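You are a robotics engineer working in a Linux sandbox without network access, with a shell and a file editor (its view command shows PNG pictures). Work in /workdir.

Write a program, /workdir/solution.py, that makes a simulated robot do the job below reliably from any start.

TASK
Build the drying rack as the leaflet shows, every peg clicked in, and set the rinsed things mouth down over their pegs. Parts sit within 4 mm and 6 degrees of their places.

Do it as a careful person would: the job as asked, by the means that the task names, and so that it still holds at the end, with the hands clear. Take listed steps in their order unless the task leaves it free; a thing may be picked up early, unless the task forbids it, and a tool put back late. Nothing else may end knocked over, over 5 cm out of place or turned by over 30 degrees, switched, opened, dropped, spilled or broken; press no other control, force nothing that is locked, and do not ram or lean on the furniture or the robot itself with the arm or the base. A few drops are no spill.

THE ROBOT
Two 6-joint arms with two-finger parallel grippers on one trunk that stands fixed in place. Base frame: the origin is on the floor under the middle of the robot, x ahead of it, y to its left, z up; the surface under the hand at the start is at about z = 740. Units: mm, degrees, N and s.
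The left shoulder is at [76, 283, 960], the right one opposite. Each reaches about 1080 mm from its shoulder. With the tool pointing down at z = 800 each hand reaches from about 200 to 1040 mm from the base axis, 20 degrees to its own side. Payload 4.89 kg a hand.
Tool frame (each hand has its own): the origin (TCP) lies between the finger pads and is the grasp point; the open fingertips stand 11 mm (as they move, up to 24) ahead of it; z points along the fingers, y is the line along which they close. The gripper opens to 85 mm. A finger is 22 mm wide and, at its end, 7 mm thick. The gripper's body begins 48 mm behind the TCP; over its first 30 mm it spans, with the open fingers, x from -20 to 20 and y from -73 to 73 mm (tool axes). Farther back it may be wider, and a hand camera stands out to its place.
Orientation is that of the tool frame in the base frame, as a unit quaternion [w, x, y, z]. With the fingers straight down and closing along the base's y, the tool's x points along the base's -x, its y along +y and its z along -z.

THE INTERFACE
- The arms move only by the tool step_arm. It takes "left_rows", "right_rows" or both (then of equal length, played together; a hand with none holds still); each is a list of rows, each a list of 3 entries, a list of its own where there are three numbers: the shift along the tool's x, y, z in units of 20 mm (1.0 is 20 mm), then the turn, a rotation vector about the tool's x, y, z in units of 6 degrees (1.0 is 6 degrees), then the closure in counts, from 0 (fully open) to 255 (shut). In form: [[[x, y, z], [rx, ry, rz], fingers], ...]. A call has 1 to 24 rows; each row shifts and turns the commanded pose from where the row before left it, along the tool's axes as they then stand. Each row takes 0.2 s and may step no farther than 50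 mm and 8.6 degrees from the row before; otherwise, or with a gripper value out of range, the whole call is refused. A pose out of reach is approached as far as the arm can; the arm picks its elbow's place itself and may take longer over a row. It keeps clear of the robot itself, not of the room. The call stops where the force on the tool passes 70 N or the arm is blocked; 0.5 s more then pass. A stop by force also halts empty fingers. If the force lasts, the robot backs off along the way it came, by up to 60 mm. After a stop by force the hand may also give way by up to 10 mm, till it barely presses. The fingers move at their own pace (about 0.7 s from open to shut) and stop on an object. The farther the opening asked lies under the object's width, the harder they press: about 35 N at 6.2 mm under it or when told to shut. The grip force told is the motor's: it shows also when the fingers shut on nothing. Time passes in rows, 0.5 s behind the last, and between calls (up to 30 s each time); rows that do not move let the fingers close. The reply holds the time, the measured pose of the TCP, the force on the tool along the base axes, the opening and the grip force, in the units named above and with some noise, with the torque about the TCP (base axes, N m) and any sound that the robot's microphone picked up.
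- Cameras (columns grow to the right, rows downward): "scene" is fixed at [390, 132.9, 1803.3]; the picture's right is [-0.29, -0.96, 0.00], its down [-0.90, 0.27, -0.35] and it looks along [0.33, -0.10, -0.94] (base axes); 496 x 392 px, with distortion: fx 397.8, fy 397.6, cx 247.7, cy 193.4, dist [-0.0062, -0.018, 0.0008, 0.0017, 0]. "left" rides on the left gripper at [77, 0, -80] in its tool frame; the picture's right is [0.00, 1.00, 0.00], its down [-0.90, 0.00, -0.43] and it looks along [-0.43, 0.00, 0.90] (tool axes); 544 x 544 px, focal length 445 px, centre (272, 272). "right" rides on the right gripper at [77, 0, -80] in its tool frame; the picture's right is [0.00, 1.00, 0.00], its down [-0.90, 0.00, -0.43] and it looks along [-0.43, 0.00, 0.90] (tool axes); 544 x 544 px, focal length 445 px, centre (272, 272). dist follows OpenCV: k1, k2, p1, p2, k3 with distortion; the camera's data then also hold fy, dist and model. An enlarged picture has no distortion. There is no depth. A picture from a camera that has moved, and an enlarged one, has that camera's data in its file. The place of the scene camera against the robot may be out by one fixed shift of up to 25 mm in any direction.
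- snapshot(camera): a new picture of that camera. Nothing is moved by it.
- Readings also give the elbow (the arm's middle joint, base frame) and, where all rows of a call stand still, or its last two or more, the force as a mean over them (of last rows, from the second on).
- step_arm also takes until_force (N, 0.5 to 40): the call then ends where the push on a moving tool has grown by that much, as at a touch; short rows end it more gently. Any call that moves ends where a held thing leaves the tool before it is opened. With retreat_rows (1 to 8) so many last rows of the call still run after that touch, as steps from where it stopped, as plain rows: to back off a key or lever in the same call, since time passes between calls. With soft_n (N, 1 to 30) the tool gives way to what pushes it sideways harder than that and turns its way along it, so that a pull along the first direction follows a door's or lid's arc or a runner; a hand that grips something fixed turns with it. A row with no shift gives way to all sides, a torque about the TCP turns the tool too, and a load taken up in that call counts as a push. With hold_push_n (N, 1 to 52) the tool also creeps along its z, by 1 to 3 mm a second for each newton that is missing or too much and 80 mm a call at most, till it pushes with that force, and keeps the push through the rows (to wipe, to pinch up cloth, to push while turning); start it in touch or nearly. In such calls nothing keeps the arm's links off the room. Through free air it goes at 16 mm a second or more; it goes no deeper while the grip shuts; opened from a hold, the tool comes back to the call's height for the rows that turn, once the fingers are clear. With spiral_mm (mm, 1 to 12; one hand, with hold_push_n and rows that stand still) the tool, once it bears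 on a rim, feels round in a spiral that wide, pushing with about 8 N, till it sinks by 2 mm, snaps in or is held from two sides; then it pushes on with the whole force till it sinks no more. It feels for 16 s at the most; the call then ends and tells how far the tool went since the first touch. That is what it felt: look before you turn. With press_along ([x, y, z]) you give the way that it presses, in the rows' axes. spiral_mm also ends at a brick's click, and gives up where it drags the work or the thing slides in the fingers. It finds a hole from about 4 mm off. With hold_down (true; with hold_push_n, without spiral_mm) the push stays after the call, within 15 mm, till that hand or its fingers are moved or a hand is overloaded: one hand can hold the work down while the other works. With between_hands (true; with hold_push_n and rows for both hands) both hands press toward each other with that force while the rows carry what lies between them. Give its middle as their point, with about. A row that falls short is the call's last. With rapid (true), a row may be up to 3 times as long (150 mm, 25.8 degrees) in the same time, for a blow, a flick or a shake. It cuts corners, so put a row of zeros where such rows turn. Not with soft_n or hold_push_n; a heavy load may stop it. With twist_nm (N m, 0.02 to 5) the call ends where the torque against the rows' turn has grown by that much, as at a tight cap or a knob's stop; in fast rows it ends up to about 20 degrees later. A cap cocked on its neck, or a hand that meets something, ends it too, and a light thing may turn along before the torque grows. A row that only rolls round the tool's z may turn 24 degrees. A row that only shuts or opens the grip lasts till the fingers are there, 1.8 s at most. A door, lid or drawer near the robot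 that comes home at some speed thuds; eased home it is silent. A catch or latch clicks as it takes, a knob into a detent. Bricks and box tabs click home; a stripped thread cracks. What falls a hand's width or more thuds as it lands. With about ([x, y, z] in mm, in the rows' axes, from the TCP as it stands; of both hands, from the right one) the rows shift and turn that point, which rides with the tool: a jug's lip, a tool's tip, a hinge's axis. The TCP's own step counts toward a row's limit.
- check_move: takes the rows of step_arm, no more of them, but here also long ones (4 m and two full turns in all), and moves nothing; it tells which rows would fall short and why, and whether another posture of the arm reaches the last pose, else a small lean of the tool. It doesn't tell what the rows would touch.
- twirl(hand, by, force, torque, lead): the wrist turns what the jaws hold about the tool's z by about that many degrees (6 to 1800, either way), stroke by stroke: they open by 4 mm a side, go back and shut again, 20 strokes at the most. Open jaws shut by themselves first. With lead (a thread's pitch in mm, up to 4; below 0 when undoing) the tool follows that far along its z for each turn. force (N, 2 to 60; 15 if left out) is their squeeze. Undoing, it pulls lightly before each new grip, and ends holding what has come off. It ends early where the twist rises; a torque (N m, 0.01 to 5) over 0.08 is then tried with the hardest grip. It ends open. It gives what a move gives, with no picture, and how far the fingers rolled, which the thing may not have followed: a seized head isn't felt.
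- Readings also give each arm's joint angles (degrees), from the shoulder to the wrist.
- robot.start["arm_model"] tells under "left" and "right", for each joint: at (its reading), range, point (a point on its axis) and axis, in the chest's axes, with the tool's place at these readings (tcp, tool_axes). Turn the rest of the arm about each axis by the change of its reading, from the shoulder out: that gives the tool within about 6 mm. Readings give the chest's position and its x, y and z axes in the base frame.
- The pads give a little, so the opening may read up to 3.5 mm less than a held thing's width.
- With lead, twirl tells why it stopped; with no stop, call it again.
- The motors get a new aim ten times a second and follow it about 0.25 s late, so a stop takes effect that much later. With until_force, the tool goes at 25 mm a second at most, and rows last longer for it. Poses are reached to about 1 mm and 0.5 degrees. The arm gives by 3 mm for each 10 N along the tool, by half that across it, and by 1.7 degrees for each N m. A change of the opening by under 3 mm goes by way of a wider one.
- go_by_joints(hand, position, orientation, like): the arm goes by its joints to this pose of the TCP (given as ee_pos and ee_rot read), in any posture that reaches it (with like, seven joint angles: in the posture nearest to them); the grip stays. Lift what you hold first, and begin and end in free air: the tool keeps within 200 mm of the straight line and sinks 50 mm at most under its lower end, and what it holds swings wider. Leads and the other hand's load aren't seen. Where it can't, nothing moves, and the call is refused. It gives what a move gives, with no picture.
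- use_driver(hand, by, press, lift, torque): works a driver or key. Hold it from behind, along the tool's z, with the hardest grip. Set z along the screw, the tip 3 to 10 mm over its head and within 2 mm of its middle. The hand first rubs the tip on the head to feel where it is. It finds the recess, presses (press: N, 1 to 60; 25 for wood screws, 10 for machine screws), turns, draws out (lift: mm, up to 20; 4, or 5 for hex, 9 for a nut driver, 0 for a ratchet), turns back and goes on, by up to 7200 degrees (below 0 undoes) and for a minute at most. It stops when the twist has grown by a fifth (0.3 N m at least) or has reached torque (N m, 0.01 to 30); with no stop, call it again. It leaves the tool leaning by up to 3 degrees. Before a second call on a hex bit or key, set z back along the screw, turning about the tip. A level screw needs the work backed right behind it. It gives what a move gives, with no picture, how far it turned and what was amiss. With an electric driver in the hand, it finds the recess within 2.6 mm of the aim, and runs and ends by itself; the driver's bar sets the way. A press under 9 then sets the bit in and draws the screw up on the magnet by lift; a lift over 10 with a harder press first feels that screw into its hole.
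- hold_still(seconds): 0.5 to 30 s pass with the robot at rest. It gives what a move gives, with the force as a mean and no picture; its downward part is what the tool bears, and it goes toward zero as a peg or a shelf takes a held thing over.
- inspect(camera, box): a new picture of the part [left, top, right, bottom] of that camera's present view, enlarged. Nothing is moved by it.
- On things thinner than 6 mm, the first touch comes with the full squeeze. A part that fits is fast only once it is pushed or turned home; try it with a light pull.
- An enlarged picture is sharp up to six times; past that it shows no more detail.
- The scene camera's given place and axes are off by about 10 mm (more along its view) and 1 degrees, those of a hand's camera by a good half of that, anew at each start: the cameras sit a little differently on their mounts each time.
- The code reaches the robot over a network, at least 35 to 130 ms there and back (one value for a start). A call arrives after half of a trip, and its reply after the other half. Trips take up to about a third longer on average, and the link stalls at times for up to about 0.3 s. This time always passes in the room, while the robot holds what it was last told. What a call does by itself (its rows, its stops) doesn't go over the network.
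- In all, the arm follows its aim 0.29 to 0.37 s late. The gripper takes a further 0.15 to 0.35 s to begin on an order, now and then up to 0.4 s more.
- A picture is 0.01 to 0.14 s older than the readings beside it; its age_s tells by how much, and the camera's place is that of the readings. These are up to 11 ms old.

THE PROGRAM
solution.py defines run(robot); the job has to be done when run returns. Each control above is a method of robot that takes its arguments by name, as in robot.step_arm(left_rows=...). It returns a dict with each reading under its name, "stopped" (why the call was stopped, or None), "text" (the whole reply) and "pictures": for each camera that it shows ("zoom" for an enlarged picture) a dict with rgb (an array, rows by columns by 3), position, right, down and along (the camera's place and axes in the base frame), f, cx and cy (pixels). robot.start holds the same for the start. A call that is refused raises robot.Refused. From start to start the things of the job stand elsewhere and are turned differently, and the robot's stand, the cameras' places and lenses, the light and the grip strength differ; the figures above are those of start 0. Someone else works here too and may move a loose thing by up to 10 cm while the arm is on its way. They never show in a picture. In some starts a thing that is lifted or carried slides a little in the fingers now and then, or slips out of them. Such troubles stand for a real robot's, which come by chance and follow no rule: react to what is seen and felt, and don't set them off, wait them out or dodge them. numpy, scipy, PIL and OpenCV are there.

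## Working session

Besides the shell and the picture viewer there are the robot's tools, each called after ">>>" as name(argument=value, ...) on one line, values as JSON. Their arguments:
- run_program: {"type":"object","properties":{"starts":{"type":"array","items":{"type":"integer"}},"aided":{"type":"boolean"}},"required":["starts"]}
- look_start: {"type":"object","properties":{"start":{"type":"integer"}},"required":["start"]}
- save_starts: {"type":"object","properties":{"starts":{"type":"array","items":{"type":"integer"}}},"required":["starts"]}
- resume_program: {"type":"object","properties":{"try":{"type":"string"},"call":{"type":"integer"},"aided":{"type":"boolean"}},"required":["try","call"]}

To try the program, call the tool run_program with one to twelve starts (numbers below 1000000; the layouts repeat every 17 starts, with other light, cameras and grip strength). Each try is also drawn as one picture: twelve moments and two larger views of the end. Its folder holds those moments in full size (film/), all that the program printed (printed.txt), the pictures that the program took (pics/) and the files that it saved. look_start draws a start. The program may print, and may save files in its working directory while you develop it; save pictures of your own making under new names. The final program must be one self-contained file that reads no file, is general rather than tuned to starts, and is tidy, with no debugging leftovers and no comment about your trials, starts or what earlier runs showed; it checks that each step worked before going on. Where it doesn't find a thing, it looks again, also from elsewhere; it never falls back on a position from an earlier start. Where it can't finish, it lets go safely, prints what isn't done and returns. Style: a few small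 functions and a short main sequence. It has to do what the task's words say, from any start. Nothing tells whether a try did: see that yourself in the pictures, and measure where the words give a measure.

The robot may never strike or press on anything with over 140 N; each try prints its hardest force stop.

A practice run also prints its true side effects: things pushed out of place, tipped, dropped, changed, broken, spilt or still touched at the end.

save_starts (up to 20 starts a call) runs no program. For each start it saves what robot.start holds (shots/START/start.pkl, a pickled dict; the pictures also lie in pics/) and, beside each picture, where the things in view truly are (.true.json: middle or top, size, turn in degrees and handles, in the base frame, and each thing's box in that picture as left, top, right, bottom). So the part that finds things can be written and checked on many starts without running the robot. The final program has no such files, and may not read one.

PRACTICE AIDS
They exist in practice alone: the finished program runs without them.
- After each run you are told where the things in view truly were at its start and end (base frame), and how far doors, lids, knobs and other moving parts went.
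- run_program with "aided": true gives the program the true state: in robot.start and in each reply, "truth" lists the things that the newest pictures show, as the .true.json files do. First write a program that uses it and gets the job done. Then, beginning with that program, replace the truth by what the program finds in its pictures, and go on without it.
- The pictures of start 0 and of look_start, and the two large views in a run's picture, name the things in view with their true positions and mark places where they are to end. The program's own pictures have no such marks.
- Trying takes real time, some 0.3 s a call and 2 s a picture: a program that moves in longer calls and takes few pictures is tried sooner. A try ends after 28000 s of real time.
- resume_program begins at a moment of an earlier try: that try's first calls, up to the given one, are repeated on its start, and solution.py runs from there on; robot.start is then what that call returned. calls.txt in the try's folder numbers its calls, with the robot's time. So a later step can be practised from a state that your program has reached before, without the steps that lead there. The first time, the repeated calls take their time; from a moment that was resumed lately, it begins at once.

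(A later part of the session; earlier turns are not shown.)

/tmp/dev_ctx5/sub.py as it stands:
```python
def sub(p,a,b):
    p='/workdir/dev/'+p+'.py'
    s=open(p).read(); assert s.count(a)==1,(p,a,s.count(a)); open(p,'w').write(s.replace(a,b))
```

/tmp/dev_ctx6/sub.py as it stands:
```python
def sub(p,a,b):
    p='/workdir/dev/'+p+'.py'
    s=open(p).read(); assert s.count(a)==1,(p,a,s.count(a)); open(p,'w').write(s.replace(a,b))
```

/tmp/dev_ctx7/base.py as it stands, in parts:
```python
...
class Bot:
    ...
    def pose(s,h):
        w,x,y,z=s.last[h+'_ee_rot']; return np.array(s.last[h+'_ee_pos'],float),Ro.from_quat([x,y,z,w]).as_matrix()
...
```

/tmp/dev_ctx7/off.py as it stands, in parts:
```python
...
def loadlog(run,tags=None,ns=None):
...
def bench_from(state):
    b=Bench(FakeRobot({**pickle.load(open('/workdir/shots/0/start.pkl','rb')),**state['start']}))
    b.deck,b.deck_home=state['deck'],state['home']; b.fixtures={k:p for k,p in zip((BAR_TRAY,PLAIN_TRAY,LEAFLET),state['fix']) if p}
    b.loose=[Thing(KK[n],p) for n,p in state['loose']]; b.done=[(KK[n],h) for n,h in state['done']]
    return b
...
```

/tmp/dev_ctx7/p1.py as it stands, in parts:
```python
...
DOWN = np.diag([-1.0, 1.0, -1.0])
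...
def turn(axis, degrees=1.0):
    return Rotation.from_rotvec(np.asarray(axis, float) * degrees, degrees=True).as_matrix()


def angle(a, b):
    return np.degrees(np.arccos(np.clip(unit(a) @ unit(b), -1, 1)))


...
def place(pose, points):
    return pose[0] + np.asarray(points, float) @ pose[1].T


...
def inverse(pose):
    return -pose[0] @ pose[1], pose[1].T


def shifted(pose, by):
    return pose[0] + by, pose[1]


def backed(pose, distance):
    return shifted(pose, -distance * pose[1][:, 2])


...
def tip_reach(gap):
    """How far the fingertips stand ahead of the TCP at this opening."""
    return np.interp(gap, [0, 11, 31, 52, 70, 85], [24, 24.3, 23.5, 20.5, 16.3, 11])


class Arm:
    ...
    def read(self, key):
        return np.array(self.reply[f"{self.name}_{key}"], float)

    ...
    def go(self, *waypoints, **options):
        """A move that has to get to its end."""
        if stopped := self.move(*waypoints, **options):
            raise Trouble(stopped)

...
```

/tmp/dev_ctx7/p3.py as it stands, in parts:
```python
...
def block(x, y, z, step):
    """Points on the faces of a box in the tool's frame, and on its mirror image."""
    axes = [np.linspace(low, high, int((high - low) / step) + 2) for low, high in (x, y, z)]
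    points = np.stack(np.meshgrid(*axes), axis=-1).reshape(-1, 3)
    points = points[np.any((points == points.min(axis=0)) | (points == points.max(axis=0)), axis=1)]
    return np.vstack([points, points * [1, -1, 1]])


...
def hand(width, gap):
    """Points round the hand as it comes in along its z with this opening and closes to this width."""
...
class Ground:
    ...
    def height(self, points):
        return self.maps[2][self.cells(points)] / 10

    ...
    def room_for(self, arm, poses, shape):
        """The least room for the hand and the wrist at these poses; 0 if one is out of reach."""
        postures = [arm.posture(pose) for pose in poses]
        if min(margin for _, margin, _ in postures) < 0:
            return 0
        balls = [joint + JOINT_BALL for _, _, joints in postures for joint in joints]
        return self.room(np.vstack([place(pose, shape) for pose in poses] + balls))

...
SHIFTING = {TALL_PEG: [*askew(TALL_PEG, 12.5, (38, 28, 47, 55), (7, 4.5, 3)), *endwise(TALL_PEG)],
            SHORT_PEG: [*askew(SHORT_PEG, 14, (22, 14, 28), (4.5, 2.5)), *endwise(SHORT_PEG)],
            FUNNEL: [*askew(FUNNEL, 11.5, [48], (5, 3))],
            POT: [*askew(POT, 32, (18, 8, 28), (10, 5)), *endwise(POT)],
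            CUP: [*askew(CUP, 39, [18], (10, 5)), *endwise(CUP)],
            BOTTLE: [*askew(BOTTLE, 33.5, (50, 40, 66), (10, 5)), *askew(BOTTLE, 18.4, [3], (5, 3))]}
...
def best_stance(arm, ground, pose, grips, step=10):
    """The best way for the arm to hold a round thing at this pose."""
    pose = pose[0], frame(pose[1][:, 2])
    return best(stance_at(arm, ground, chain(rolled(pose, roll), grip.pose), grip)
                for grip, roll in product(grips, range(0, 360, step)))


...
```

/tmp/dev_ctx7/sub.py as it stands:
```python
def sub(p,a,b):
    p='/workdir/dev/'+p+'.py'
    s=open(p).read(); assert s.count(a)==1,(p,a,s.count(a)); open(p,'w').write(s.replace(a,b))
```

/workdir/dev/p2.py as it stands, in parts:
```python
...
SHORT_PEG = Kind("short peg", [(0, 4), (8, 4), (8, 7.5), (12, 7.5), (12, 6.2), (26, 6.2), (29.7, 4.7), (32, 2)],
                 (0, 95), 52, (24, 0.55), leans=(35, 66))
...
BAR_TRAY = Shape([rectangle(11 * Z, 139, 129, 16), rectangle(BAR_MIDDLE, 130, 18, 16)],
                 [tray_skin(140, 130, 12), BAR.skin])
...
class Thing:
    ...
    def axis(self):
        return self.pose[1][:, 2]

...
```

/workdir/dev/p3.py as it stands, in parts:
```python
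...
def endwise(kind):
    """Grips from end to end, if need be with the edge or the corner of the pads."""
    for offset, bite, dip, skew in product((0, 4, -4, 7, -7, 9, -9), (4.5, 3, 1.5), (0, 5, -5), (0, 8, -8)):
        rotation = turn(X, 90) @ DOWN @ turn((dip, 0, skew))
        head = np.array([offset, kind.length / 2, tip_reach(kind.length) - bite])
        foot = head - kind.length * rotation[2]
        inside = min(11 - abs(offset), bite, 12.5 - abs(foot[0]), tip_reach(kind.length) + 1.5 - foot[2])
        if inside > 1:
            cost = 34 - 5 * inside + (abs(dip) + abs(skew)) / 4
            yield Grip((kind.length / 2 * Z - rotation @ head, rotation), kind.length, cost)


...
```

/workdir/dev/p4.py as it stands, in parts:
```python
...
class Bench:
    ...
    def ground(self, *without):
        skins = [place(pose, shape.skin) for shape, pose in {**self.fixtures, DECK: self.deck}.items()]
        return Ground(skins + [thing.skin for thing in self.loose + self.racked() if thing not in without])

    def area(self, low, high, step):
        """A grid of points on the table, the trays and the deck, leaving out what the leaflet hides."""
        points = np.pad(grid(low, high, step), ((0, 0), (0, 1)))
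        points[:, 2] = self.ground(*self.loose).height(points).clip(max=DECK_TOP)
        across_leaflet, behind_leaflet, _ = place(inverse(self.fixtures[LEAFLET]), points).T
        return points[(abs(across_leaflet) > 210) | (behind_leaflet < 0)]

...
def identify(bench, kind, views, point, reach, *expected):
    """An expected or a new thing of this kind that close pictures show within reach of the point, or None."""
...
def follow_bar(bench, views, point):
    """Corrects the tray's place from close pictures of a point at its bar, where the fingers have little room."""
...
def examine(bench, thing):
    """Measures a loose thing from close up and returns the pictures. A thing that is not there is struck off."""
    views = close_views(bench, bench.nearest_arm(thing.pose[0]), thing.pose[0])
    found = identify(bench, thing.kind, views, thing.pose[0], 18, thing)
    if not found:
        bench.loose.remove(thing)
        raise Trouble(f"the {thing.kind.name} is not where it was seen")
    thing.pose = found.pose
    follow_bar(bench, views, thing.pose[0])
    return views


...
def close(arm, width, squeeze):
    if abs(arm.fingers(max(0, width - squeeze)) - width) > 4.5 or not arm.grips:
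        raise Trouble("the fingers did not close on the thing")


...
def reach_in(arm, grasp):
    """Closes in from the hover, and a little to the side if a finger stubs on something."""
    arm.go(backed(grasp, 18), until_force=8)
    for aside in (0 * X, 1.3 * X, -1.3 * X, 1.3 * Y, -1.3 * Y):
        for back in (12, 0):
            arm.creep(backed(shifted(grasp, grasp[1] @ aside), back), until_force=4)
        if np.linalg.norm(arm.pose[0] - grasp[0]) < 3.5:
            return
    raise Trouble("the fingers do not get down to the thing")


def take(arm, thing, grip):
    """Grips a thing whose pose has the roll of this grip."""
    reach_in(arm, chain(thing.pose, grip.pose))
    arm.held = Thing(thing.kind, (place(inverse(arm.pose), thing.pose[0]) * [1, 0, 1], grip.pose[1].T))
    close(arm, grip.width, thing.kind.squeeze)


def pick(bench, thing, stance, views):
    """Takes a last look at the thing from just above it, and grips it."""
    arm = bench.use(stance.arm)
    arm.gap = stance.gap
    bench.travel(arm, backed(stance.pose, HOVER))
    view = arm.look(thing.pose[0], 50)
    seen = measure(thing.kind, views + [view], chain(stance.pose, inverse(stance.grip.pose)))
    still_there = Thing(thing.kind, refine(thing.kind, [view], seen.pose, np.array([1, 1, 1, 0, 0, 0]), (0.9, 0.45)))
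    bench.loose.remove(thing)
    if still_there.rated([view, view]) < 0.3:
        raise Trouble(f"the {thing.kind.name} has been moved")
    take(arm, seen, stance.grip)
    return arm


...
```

```bash
cd /workdir; python3 - <<'E'
exec(open('dev/sub.py').read())
sub('p3','''    for offset, bite, dip, skew in product((0, 4, -4, 7, -7, 9, -9), (4.5, 3, 1.5), (0, 5, -5), (0, 8, -8)):
        rotation = turn(X, 90) @ DOWN @ turn((dip, 0, skew))
        head = np.array([offset, kind.length / 2, tip_reach(kind.length) - bite])
        foot = head - kind.length * rotation[2]
        inside = min(11 - abs(offset), bite, 12.5 - abs(foot[0]), tip_reach(kind.length) + 1.5 - foot[2])
        if inside > 1:
            cost = 34 - 5 * inside + (abs(dip) + abs(skew)) / 4
''','''    for offset, bite, dip, skew in product((0, 5, -5, 8, -8, 9.5, -9.5), (4.5, 3, 2), (0, 5, -5), (0, 9, -9)):
        rotation = turn(X, 90) @ DOWN @ turn((dip, 0, skew))
        head = np.array([offset, kind.length / 2, tip_reach(kind.length) - bite])
        foot = head - kind.length * rotation[2]
        insets = np.array([11 - abs(offset), bite, 12.5 - abs(foot[0]), tip_reach(kind.length) + 1.5 - foot[2]])
        if insets.min() > 1:
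            cost = 5 + (12 / insets).sum() + (abs(dip) + abs(skew)) / 4
''')
sub('p4','''    def area(self, low, high, step):''','''    def settled(self, thing):
        """The pose of a measured thing; one that lies just about on the table or in a tray is brought to rest there."""
        drop = thing.bottom - self.ground(*self.loose).height(thing.pose[0][None])[0]
        return shifted(thing.pose, -drop * Z) if abs(drop) < 2 and abs(thing.axis[2]) < 0.2 else thing.pose

    def area(self, low, high, step):''')
sub('p4','''    thing.pose = found.pose
    follow_bar(bench, views, thing.pose[0])
''','''    follow_bar(bench, views, found.pose[0])
    thing.pose = bench.settled(found)
''')
sub('p4','''    take(arm, seen, stance.grip)
''','''    take(arm, Thing(thing.kind, bench.settled(seen)), stance.grip)
''')
sub('p4','''    arm.held = Thing(thing.kind, (place(inverse(arm.pose), thing.pose[0]) * [1, 0, 1], grip.pose[1].T))
    close(arm, grip.width, thing.kind.squeeze)
''','''    held = Thing(thing.kind, (place(inverse(arm.pose), thing.pose[0]) * [1, 0, 1], grip.pose[1].T))
    close(arm, grip.width, thing.kind.squeeze)
    arm.held = held
''')
sub('p4','arm.go(backed(grasp, 18), until_force=8)','arm.go(backed(grasp, 21), until_force=8)')
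sub('p4','for back in (12, 0):','for back in (15, 0):')
sub('p4','(0 * X, 1.3 * X, -1.3 * X, 1.3 * Y, -1.3 * Y)','(0 * X, 1.5 * X, -1.5 * X, 1.5 * Y, -1.5 * Y)')
sub('p4','tries=5','tries=7')
E
awk 'length>120' dev/p[0-9].py
cat > /tmp/a.py <<'E'
exec(open('/workdir/dev/off.py').read())
import time,re
for run,n in (('033_start78',344),('027_start61',276),('034_start78',208),('034_start95',180),('034_start112',203),('034_start129',180),('034_start146',168),('034_start163',164)):
    V,S=loadlog(run,ns=range(n-1,n+3),tags=('examine',)); k=max(k for k in S if k<=n); b=bench_from(S[k]); views=list(V.values())
    t=max((t for t in b.loose if t.kind is SHORT_PEG),key=lambda t:t.pose[0][1]); f=identify(b,SHORT_PEG,views,t.pose[0],18,t)
    follow_bar(b,views,f.pose[0]); t.pose=b.settled(f); P=b.fixtures[BAR_TRAY]
    print(run,len(views),'z',f.pose[0][2].round(1),t.pose[0][2].round(1),place(inverse(P),t.ends).ravel())
    g=b.ground(t); res=[]
    for grip in SHIFTING[SHORT_PEG]:
        s=best_stance(b.arms[0],g,t.pose,[grip],5)
        if s.worth>-np.inf: res.append(s)
    for s in sorted(res,key=lambda s:-s.worth)[:2]:
        loc=place(inverse(s.pose),t.ends)
        h=place(inverse(P),place(s.pose,np.vstack([block((-11,11),(16,s.gap/2+7.5),(5,23.4),.5)])))
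        low=h[h[:,2]<18]; 
        print(f"   w{s.worth:.0f} cost {s.grip.cost:.0f} gap {s.gap} room {g.room_for(b.arms[0],[s.pose],hand(s.grip.width,s.gap))} tilt {angle(s.pose[1][:,2],-Z):.0f}",'ends',loc.ravel(),'bar gap',(low[:,1].min()-108).round(1),'rim gap',(h[(h[:,1]>127)&(h[:,1]<130)][:,2].min(initial=99)-12).round(1))
E
python3 /tmp/a.py
```

```text
033_start78 2 z 751.8 751.2 [-109.87  120.06   12.41  -78.48  114.32    9.92]
   w-92 cost 26 gap 42 room 2 tilt 25 ends [ -4.49 -15.61  21.36  -9.5   16.    21.36] bar gap 0.5 rim gap 1.4
   w-99 cost 17 gap 50 room 1 tilt 25 ends [ -2.99 -15.61  18.86  -8.    16.    18.86] bar gap -1.5 rim gap -1.4
027_start61 2 z 751.2 751.2 [-110.08  120.39   12.3   -78.71  114.46   10.12]
   w-97 cost 21 gap 50 room 1 tilt 15 ends [ -8.   -16.    21.36  -8.    16.    21.36] bar gap -2.1 rim gap -0.8
   w-97 cost 26 gap 37 room 2 tilt 25 ends [ -4.49 -15.61  21.36  -9.5   16.    21.36] bar gap 0.6 rim gap 1.1
034_start78 2 z 752.0 751.2 [-110.01  120.36   12.21  -78.7   114.04   10.29]
   w-98 cost 19 gap 50 room 1 tilt 15 ends [ -2.99 -15.61  20.36  -8.    16.    20.36] bar gap 0.0 rim gap -1.4
   w-99 cost 24 gap 50 room 1 tilt 15 ends [ -9.5  -16.    20.36  -9.5   16.    20.36] bar gap -1.1 rim gap -1.4
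034_start95 2 z 751.8 751.2 [-110.02  120.35   12.29  -78.71  114.11   10.15]
   w-101 cost 22 gap 50 room 1 tilt 15 ends [ -2.99 -15.61  21.36  -8.    16.    21.36] bar gap -0.0 rim gap -0.6
   w-102 cost 23 gap 50 room 1 tilt 15 ends [ -4.49 -15.61  20.36  -9.5   16.    20.36] bar gap 1.6 rim gap -1.6
034_start112 2 z 751.4 751.2 [-109.81  120.28   12.35  -78.46  114.27   10.02]
   w-87 cost 26 gap 50 room 2 tilt 25 ends [ -4.49 -15.61  21.36  -9.5   16.    21.36] bar gap 0.1 rim gap 1.0
   w-98 cost 17 gap 50 room 1 tilt 25 ends [ -2.99 -15.61  18.86  -8.    16.    18.86] bar gap -1.4 rim gap -1.7
034_start129 2 z 751.6 751.2 [-109.8   120.06   12.29  -78.42  114.19   10.14]
   w-91 cost 26 gap 42 room 2 tilt 25 ends [ -4.49 -15.61  21.36  -9.5   16.    21.36] bar gap 0.3 rim gap 1.1
   w-96 cost 23 gap 37 room 2 tilt 30 ends [ -4.49 -15.61  20.36  -9.5   16.    20.36] bar gap -0.4 rim gap 0.4
034_start146 2 z 751.5 751.2 [-109.61  120.2    12.36  -78.31  114.02   10.  ]
   w-98 cost 17 gap 50 room 1 tilt 25 ends [ -2.99 -15.61  18.86  -8.    16.    18.86] bar gap -2.0 rim gap -1.6
   w-99 cost 19 gap 50 room 1 tilt 20 ends [ -2.99 -15.61  20.36  -8.    16.    20.36] bar gap -1.0 rim gap -0.4
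034_start163 2 z 752.0 751.2 [-109.41  119.97   12.4   -78.02  114.28    9.94]
   w-92 cost 26 gap 42 room 2 tilt 25 ends [ -4.49 -15.61  21.36  -9.5   16.    21.36] bar gap 0.4 rim gap 1.5
   w-99 cost 17 gap 50 room 1 tilt 25 ends [ -2.99 -15.61  18.86  -8.    16.    18.86] bar gap -1.5 rim gap -1.4
```

```bash
cd /workdir; ls; ls dev; cat mk.sh; wc -l dev/p[0-9].py; ls runs | tail -20; cat /tmp/a.py
```

```text
__pycache__
dev
mk.sh
pics
runs
shots
solution.py
start0
v
base.py
c1.py
drops.py
e1.py
e2.py
e20.py
e3.py
e4.py
lens.pkl
log.py
lying.py
meas.py
mem.sh
mont.py
off.py
p1.py
p2.py
p3.py
p4.py
q.sh
score.py
snaps.py
sub.py
tl.py
x1.py
x2.py
#!/bin/bash
# mk.sh: with logging; mk.sh clean; mk.sh resume RUNDIR CALL [python]; mk.sh extra 'python'
cd /workdir
cat dev/p[0-9].py > solution.py
[ "$1" = clean ] && exit
cat dev/log.py >> solution.py
if [ "$1" = resume ]; then
python3 - "$2" "$3" >> solution.py <<'PY'
import sys,pickle,base64
s=pickle.load(open(f'/workdir/runs/{sys.argv[1]}/log.pkl','rb'))['states'][int(sys.argv[2])]
print('import base64\nRESUME=_pk.loads(base64.b64decode(%r))'%base64.b64encode(pickle.dumps(s)))
PY
echo "$4" >> solution.py
fi
[ "$1" = extra ] && echo "$2" >> solution.py
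python3 -m py_compile solution.py
  362 dev/p1.py
  346 dev/p2.py
  260 dev/p3.py
  546 dev/p4.py
 1514 total
031_start68
032_start72
032_start73
032_start74
032_start75
032_start76
032_start77
032_start81
033_start78
033_start79
033_start80
033_start82
033_start83
033_start84
034_start112
034_start129
034_start146
034_start163
034_start78
034_start95
exec(open('/workdir/dev/off.py').read())
import time,re
for run,n in (('033_start78',344),('027_start61',276),('034_start78',208),('034_start95',180),('034_start112',203),('034_start129',180),('034_start146',168),('034_start163',164)):
    V,S=loadlog(run,ns=range(n-1,n+3),tags=('examine',)); k=max(k for k in S if k<=n); b=bench_from(S[k]); views=list(V.values())
    t=max((t for t in b.loose if t.kind is SHORT_PEG),key=lambda t:t.pose[0][1]); f=identify(b,SHORT_PEG,views,t.pose[0],18,t)
    follow_bar(b,views,f.pose[0]); t.pose=b.settled(f); P=b.fixtures[BAR_TRAY]
    print(run,len(views),'z',f.pose[0][2].round(1),t.pose[0][2].round(1),place(inverse(P),t.ends).ravel())
    g=b.ground(t); res=[]
    for grip in SHIFTING[SHORT_PEG]:
        s=best_stance(b.arms[0],g,t.pose,[grip],5)
        if s.worth>-np.inf: res.append(s)
    for s in sorted(res,key=lambda s:-s.worth)[:2]:
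        loc=place(inverse(s.pose),t.ends)
        h=place(inverse(P),place(s.pose,np.vstack([block((-11,11),(16,s.gap/2+7.5),(5,23.4),.5)])))
        low=h[h[:,2]<18]; 
        print(f"   w{s.worth:.0f} cost {s.grip.cost:.0f} gap {s.gap} room {g.room_for(b.arms[0],[s.pose],hand(s.grip.width,s.gap))} tilt {angle(s.pose[1][:,2],-Z):.0f}",'ends',loc.ravel(),'bar gap',(low[:,1].min()-108).round(1),'rim gap',(h[(h[:,1]>127)&(h[:,1]<130)][:,2].min(initial=99)-12).round(1))
```

```bash
cd /workdir; cat dev/p3.py
```

```text
# ---------------------------------------------------------------- room for the hands

def block(x, y, z, step):
    """Points on the faces of a box in the tool's frame, and on its mirror image."""
    axes = [np.linspace(low, high, int((high - low) / step) + 2) for low, high in (x, y, z)]
    points = np.stack(np.meshgrid(*axes), axis=-1).reshape(-1, 3)
    points = points[np.any((points == points.min(axis=0)) | (points == points.max(axis=0)), axis=1)]
    return np.vstack([points, points * [1, -1, 1]])


@lru_cache
def hand(width, gap):
    """Points round the hand as it comes in along its z with this opening and closes to this width."""
    tip = tip_reach(width)
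    return np.vstack([block((-11, 11), (width / 2, gap / 2 + 7.5), (tip - 19, tip + 0.8), 3),
                      block((-13.5, 13.5), (width / 2, gap / 2 + 22), (tip - 35, tip - 18), 5),
                      block((-20, 20), (0, gap / 2 + 36), (-45, tip - 34), 7),
                      block((-22, 22), (0, 75), (-130, -38), 10), block((-40, 40), (0, 44), (-150, -60), 12),
                      block((56, 98), (0, 21), (-170, -55), 12), block((-64, -38), (0, 20), (-170, -85), 12),
                      block((-48, 48), (0, 48), (-240, -150), 16)])


JOINT_BALL = np.vstack([circle(-z * Z, r, 25)[:, :3] for z, r in ((0, 62), (40, 55), (65, 25))])


class Ground:
    """Maps of the heights of all that stands on the table, in tenths of a mm, with ever wider margins round it."""

    CORNER, SIZE, WIDENINGS, CLEAR = np.array([150, -850]), (1050, 1650), (0, 1, 1, 2, 4, 6), 7

    def __init__(self, skins):
        points, heights = np.vstack(skins), np.full(self.SIZE, 10 * TABLE, np.int16)
        np.maximum.at(heights, self.cells(points), np.int16(10 * points[:, 2]))
        heights = cv2.morphologyEx(heights, cv2.MORPH_CLOSE, np.ones((3, 3)))
        self.maps = [cv2.erode(heights, cv2.getStructuringElement(cv2.MORPH_CROSS, (3, 3))) - 20]
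        for radius in self.WIDENINGS:
            heights = cv2.dilate(heights, cv2.getStructuringElement(cv2.MORPH_ELLIPSE, (2 * radius + 1,) * 2))
            self.maps.append(heights)

    def cells(self, points):
        return tuple(np.clip(np.rint(points[:, :2] - self.CORNER).astype(int), 0, np.subtract(self.SIZE, 1)).T)

    def height(self, points):
        return self.maps[2][self.cells(points)] / 10

    def room(self, points):
        """How many of the margins the points keep: 0 if they hit something, 1 if they may brush it, up to CLEAR."""
        cells, levels = self.cells(points), 10 * points[:, 2]
        return next((i for i, heights in enumerate(self.maps) if np.any(heights[cells] > levels)), len(self.maps))

    def room_for(self, arm, poses, shape):
        """The least room for the hand and the wrist at these poses; 0 if one is out of reach."""
        postures = [arm.posture(pose) for pose in poses]
        if min(margin for _, margin, _ in postures) < 0:
            return 0
        balls = [joint + JOINT_BALL for _, _, joints in postures for joint in joints]
        return self.room(np.vstack([place(pose, shape) for pose in poses] + balls))

    def clear_for(self, arm, pose, headroom):
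        """Whether the open hand at this pose would be clear of everything even if it were this much lower."""
        return self.room_for(arm, [shifted(pose, -headroom * Z)], hand(0, OPEN)) == self.CLEAR


# ---------------------------------------------------------------- grips

@dataclass(frozen=True, eq=False)
class Grip:
    """The tool's pose in a thing's frame, the thing's width there, and how far this grip falls behind the best."""
    pose: tuple
    width: float
    cost: float


def across(kind, width, slants, heights, bites):
    """Grips across the axis, slanting away from the head. The tips go `bite` past the axis, `height` over the foot."""
    for slant, (i, height), (j, bite) in product(slants, enumerate(heights), enumerate(bites)):
        rotation = turn(Y, slant) @ DOWN
        position = (height - kind.length / 2) * Z + rotation[:, 2] * (bite - tip_reach(width))
        yield Grip((position, rotation), width, abs((slant + 45) % 90 - 45) / 4 + i + 4 * j)


def askew(kind, width, heights, bites):
    """Grips from the side, for which the bite counts from the corner of the pads."""
    for slant in (90, -90, 75, -75, 105, -105, 60, -60, 120, -120):
        cos, sin = abs(turn(Z, slant)[0, :2])
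        yield from across(kind, width, [slant], heights, (np.array(bites) - 11 * cos) / sin)


def endwise(kind):
    """Grips from end to end, if need be with the edge or the corner of the pads."""
    for offset, bite, dip, skew in product((0, 5, -5, 8, -8, 9.5, -9.5), (4.5, 3, 2), (0, 5, -5), (0, 9, -9)):
        rotation = turn(X, 90) @ DOWN @ turn((dip, 0, skew))
        head = np.array([offset, kind.length / 2, tip_reach(kind.length) - bite])
        foot = head - kind.length * rotation[2]
        insets = np.array([11 - abs(offset), bite, 12.5 - abs(foot[0]), tip_reach(kind.length) + 1.5 - foot[2]])
        if insets.min() > 1:
            cost = 5 + (12 / insets).sum() + (abs(dip) + abs(skew)) / 4
            yield Grip((kind.length / 2 * Z - rotation @ head, rotation), kind.length, cost)


# Grips with which a thing can be set on the rack, passed to the other hand, or only shifted to a freer place.
SIDEWAYS, FOOT_ON = (90, -90), (180, 165, -165)
SETTING = {TALL_PEG: [*across(TALL_PEG, 12.5, (0, 15, -15, 30, -30), [50], [11])],
           SHORT_PEG: [*across(SHORT_PEG, 12.5, (0, 15, -15, 28, -28), [23], [8.5])],
           FUNNEL: [*across(FUNNEL, 11.5, (0, 15, -15), [47], [10])],
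           POT: [*across(POT, 32, [0], [27], [11])],
           CUP: [*across(CUP, 37, [0], [30], [11])],
           BOTTLE: [*across(BOTTLE, 33.5, (0, 15, -15, 30, -30), [69], [11])]}
PASSING = {TALL_PEG: [*across(TALL_PEG, 12.5, SIDEWAYS, [24.5], (7, 4.5))],
           SHORT_PEG: [*across(SHORT_PEG, 8, SIDEWAYS, [-4.7], (4.5, 3))],
           FUNNEL: [*across(FUNNEL, 51, SIDEWAYS, [-4], (12, 6))],
           POT: [*across(POT, 32, FOOT_ON, [6], [11]), *across(POT, 32, SIDEWAYS, [1], [11])],
           CUP: [*across(CUP, 41, FOOT_ON, [7], [11]), *across(CUP, 41, SIDEWAYS, [3], [12])],
           BOTTLE: [*across(BOTTLE, 33.5, FOOT_ON, [30], [11]), *across(BOTTLE, 33.5, SIDEWAYS, [38], (12, 6))]}
SHIFTING = {TALL_PEG: [*askew(TALL_PEG, 12.5, (38, 28, 47, 55), (7, 4.5, 3)), *endwise(TALL_PEG)],
            SHORT_PEG: [*askew(SHORT_PEG, 14, (22, 14, 28), (4.5, 2.5)), *endwise(SHORT_PEG)],
            FUNNEL: [*askew(FUNNEL, 11.5, [48], (5, 3))],
            POT: [*askew(POT, 32, (18, 8, 28), (10, 5)), *endwise(POT)],
            CUP: [*askew(CUP, 39, [18], (10, 5)), *endwise(CUP)],
            BOTTLE: [*askew(BOTTLE, 33.5, (50, 40, 66), (10, 5)), *askew(BOTTLE, 18.4, [3], (5, 3))]}


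# ---------------------------------------------------------------- planning

HOVER, LIFT = 80, 125
ROOM_WORTH = (-np.inf, -75, -55, -25, -8, 0, 5, 8)
SLACKS = ((18, 0), (10, 4), (5, 10))
MEETING_SPOTS = np.array([*product((460, 560, 660), (-120, 0, 120), (900, 1000))], float)


@dataclass
class Stance:
    """A pose in which an arm grips or lets go, with the opening to use."""
    worth: float = -np.inf
    arm: Arm = None
    pose: tuple = None
    grip: Grip = None
    gap: float = None


def best(stances):
    return max(stances, key=lambda stance: stance.worth, default=Stance())


def stance_at(arm, ground, pose, grip):
    tilt = angle(pose[1][:, 2], -Z)
    if tilt > 55:
        return Stance()
    wrist, margin, _ = arm.posture(pose)
    margin = min(margin, arm.posture(backed(pose, HOVER))[1], arm.posture(shifted(pose, LIFT * Z))[1])
    if margin < 3:
        return Stance()
    crossing = max(0, -arm.side * pose[0][1])
    worth = 0.4 * min(margin, 25) - 0.25 * tilt - 0.02 * abs(wrist[3]) - 0.01 * crossing - grip.cost
    return best(Stance(worth - cost + ROOM_WORTH[ground.room_for(arm, [pose], hand(grip.width, grip.width + slack))],
                       arm, pose, grip, grip.width + slack) for slack, cost in SLACKS)


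def best_stance(arm, ground, pose, grips, step=10):
    """The best way for the arm to hold a round thing at this pose."""
    pose = pose[0], frame(pose[1][:, 2])
    return best(stance_at(arm, ground, chain(rolled(pose, roll), grip.pose), grip)
                for grip, roll in product(grips, range(0, 360, step)))


def plan(arms, ground, thing, goal):
    """How to pick the thing up, and how to set it at its goal. The second is None if it must be shifted first."""
    routes = []
    for arm, other in (arms, arms[::-1]):
        setting = {grip: best_stance(arm, ground, goal, [grip]) for grip in SETTING[thing.kind]}
        routes += [(best_stance(arm, ground, thing.pose, [grip]), put, 0) for grip, put in setting.items()]
        routes += [(best_stance(other, ground, thing.pose, PASSING[thing.kind]), best(setting.values()), 12)]
    pick, put, cost = max(routes, key=lambda route: route[0].worth + route[1].worth - route[2])
    if pick.worth < -15 or put.worth == -np.inf:
        grips = SETTING[thing.kind] + PASSING[thing.kind] + SHIFTING[thing.kind]
        shift = best(best_stance(arm, ground, thing.pose, grips, 5) for arm in arms)
        if shift.worth > pick.worth + 15 or put.worth == -np.inf:
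            pick, put = shift, None
    if pick.worth == -np.inf:
        raise Trouble(f"there is no room to grip the {thing.kind.name}")
    return pick, put


def plan_meeting(giver, taker, ground, grip):
    """The thing's pose for the handover, and how far round it from the giver the taker grips."""
    giving = inverse(giver.held.pose)
    rolls = (90, 270) if giving[1][2, 2] > 0.7 else (0,) if giving[0][0] > 0 else (180,)
    options = []
    for spot, bearing, tilt, spin in product(MEETING_SPOTS, range(-60, 61, 20), (45, 65, 85), range(0, 360, 45)):
        pose = rolled((spot, frame(turn(Z, 90 * taker.side + bearing) @ turn(Y, tilt) @ Z)), spin)
        wrist, margin, joints = giver.posture(chain(pose, giving))
        for roll in rolls if margin > 8 else ():
            near, far = (taker.posture(backed(chain(rolled(pose, roll), grip.pose), back)) for back in (0, HOVER))
            if distances(joints, near[2]).min() > 300:
                worth = min(margin, near[1], far[1], 30) - 0.02 * (abs(wrist[3]) + abs(near[0][3])) - 0.05 * spot[2]
                options.append((worth, pose, roll))
    for _, pose, roll in sorted(options, key=lambda option: -option[0]):
        grasps = (giver, chain(pose, giving)), (taker, chain(rolled(pose, roll), grip.pose))
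        if all(ground.clear_for(arm, backed(grasp, back), 25) for arm, grasp in grasps for back in (0, HOVER)):
            return pose, roll
    raise Trouble("there is no room to pass the thing from hand to hand")


def plan_views(arm, ground, target):
    """Two poses, well apart, from which the arm's camera sees the target close up."""
    options = []
    for distance, yaw, lean, swing in product((235, 290), range(-90, 91, 30), (0, -20, 20), (0, -20, 20)):
        pose = arm.viewpoint(target, distance, yaw, lean, swing)
        sight = place(pose, CAMERA[0]) - target
        ray = target + np.linspace(0.1, 1, 60)[:, None] * sight
        if lowest(pose, hand(0, OPEN)) > TABLE + 108 and ground.clear_for(arm, pose, 10):
            cost = distance / 10 + abs(yaw) / 15 + (abs(lean) + abs(swing)) / 8 + 8 * (Ground.CLEAR - ground.room(ray))
            options.append((cost + max(0, 10 - arm.posture(pose)[1]), sight, pose))
    if len(options) < 2:
        raise Trouble("there is no room for a close look")
    pairs = [(a[0] + b[0] - min(angle(a[1], b[1]), 45), a[2], b[2]) for a, b in combinations(options, 2)]
    _, *poses = min(pairs, key=lambda pair: pair[0])
    return sorted(poses, key=lambda pose: np.linalg.norm(pose[1] - arm.pose[1]))


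def possible_ways(arm, shape, goal):
    """Ways up and across to above the goal: straight, drawn in toward the robot, or by way of the arm's own side."""
    for level, limit in ((120, 650), (170, 650), (240, 560)):
        up, down = (shifted(pose, max(0, TABLE + level - lowest(pose, shape)) * Z) for pose in (arm.pose, goal))
        yield [up, down]
        yield [up, *(shifted(pose, (limit - pose[0][0]) * X) for pose in (up, down) if pose[0][0] > limit), down]
        yield [up, (np.array([450, 300 * arm.side, max(up[0][2], down[0][2])]), DOWN), down]


def plan_way(arm, ground, goal):
    """Waypoints that take the hand over all that stands on the table to the goal."""
    shape = np.vstack([hand(0, OPEN)[::2]] + ([arm.held.skin[::10]] if arm.held else []))
    most, chosen = 1, None
    for way in possible_ways(arm, shape, goal):
        room = ground.room_for(arm, [shifted(pose, -10 * Z) for pose in arm.path(way, 20)], shape)
        if room > most:
            most, chosen = room, way
        if most == Ground.CLEAR:
            break
    if not chosen:
        raise Trouble("there is no free way for the arm")
    return chosen + [goal]


def plan_rest(arm, ground):
    """A pose in which the arm can leave what it holds on a free patch of the table."""
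    kind = arm.held.kind
    spots = np.pad(grid((420, -300), (620, 300), 20), ((0, 0), (0, 1)))
    rings = np.vstack([circle(0 * Z, radius, 6)[:, :3] for radius in range(5, 110, 5)])
    free = [np.linalg.norm(rings[ground.height(spot + rings) > TABLE], axis=1).min(initial=110) for spot in spots]
    spot = spots[np.argmax(free - 0.03 * abs(spots[:, 1] - 100 * arm.side))]
    grip, stances = Grip(inverse(arm.held.pose), float(arm.read("finger_gap")) // 1, 0), []
    for tilt, bearing in product(kind.rests, range(0, 360, 45)):
        axis = turn(Z, bearing) @ turn(Y, tilt) @ Z
        stances.append(best_stance(arm, ground, (spot + (TABLE + 3 + kind.depth(axis)) * Z, frame(axis)), [grip]))
    if best(stances).worth == -np.inf:
        raise Trouble(f"there is no room to put the {kind.name} down")
    return best(stances)
```

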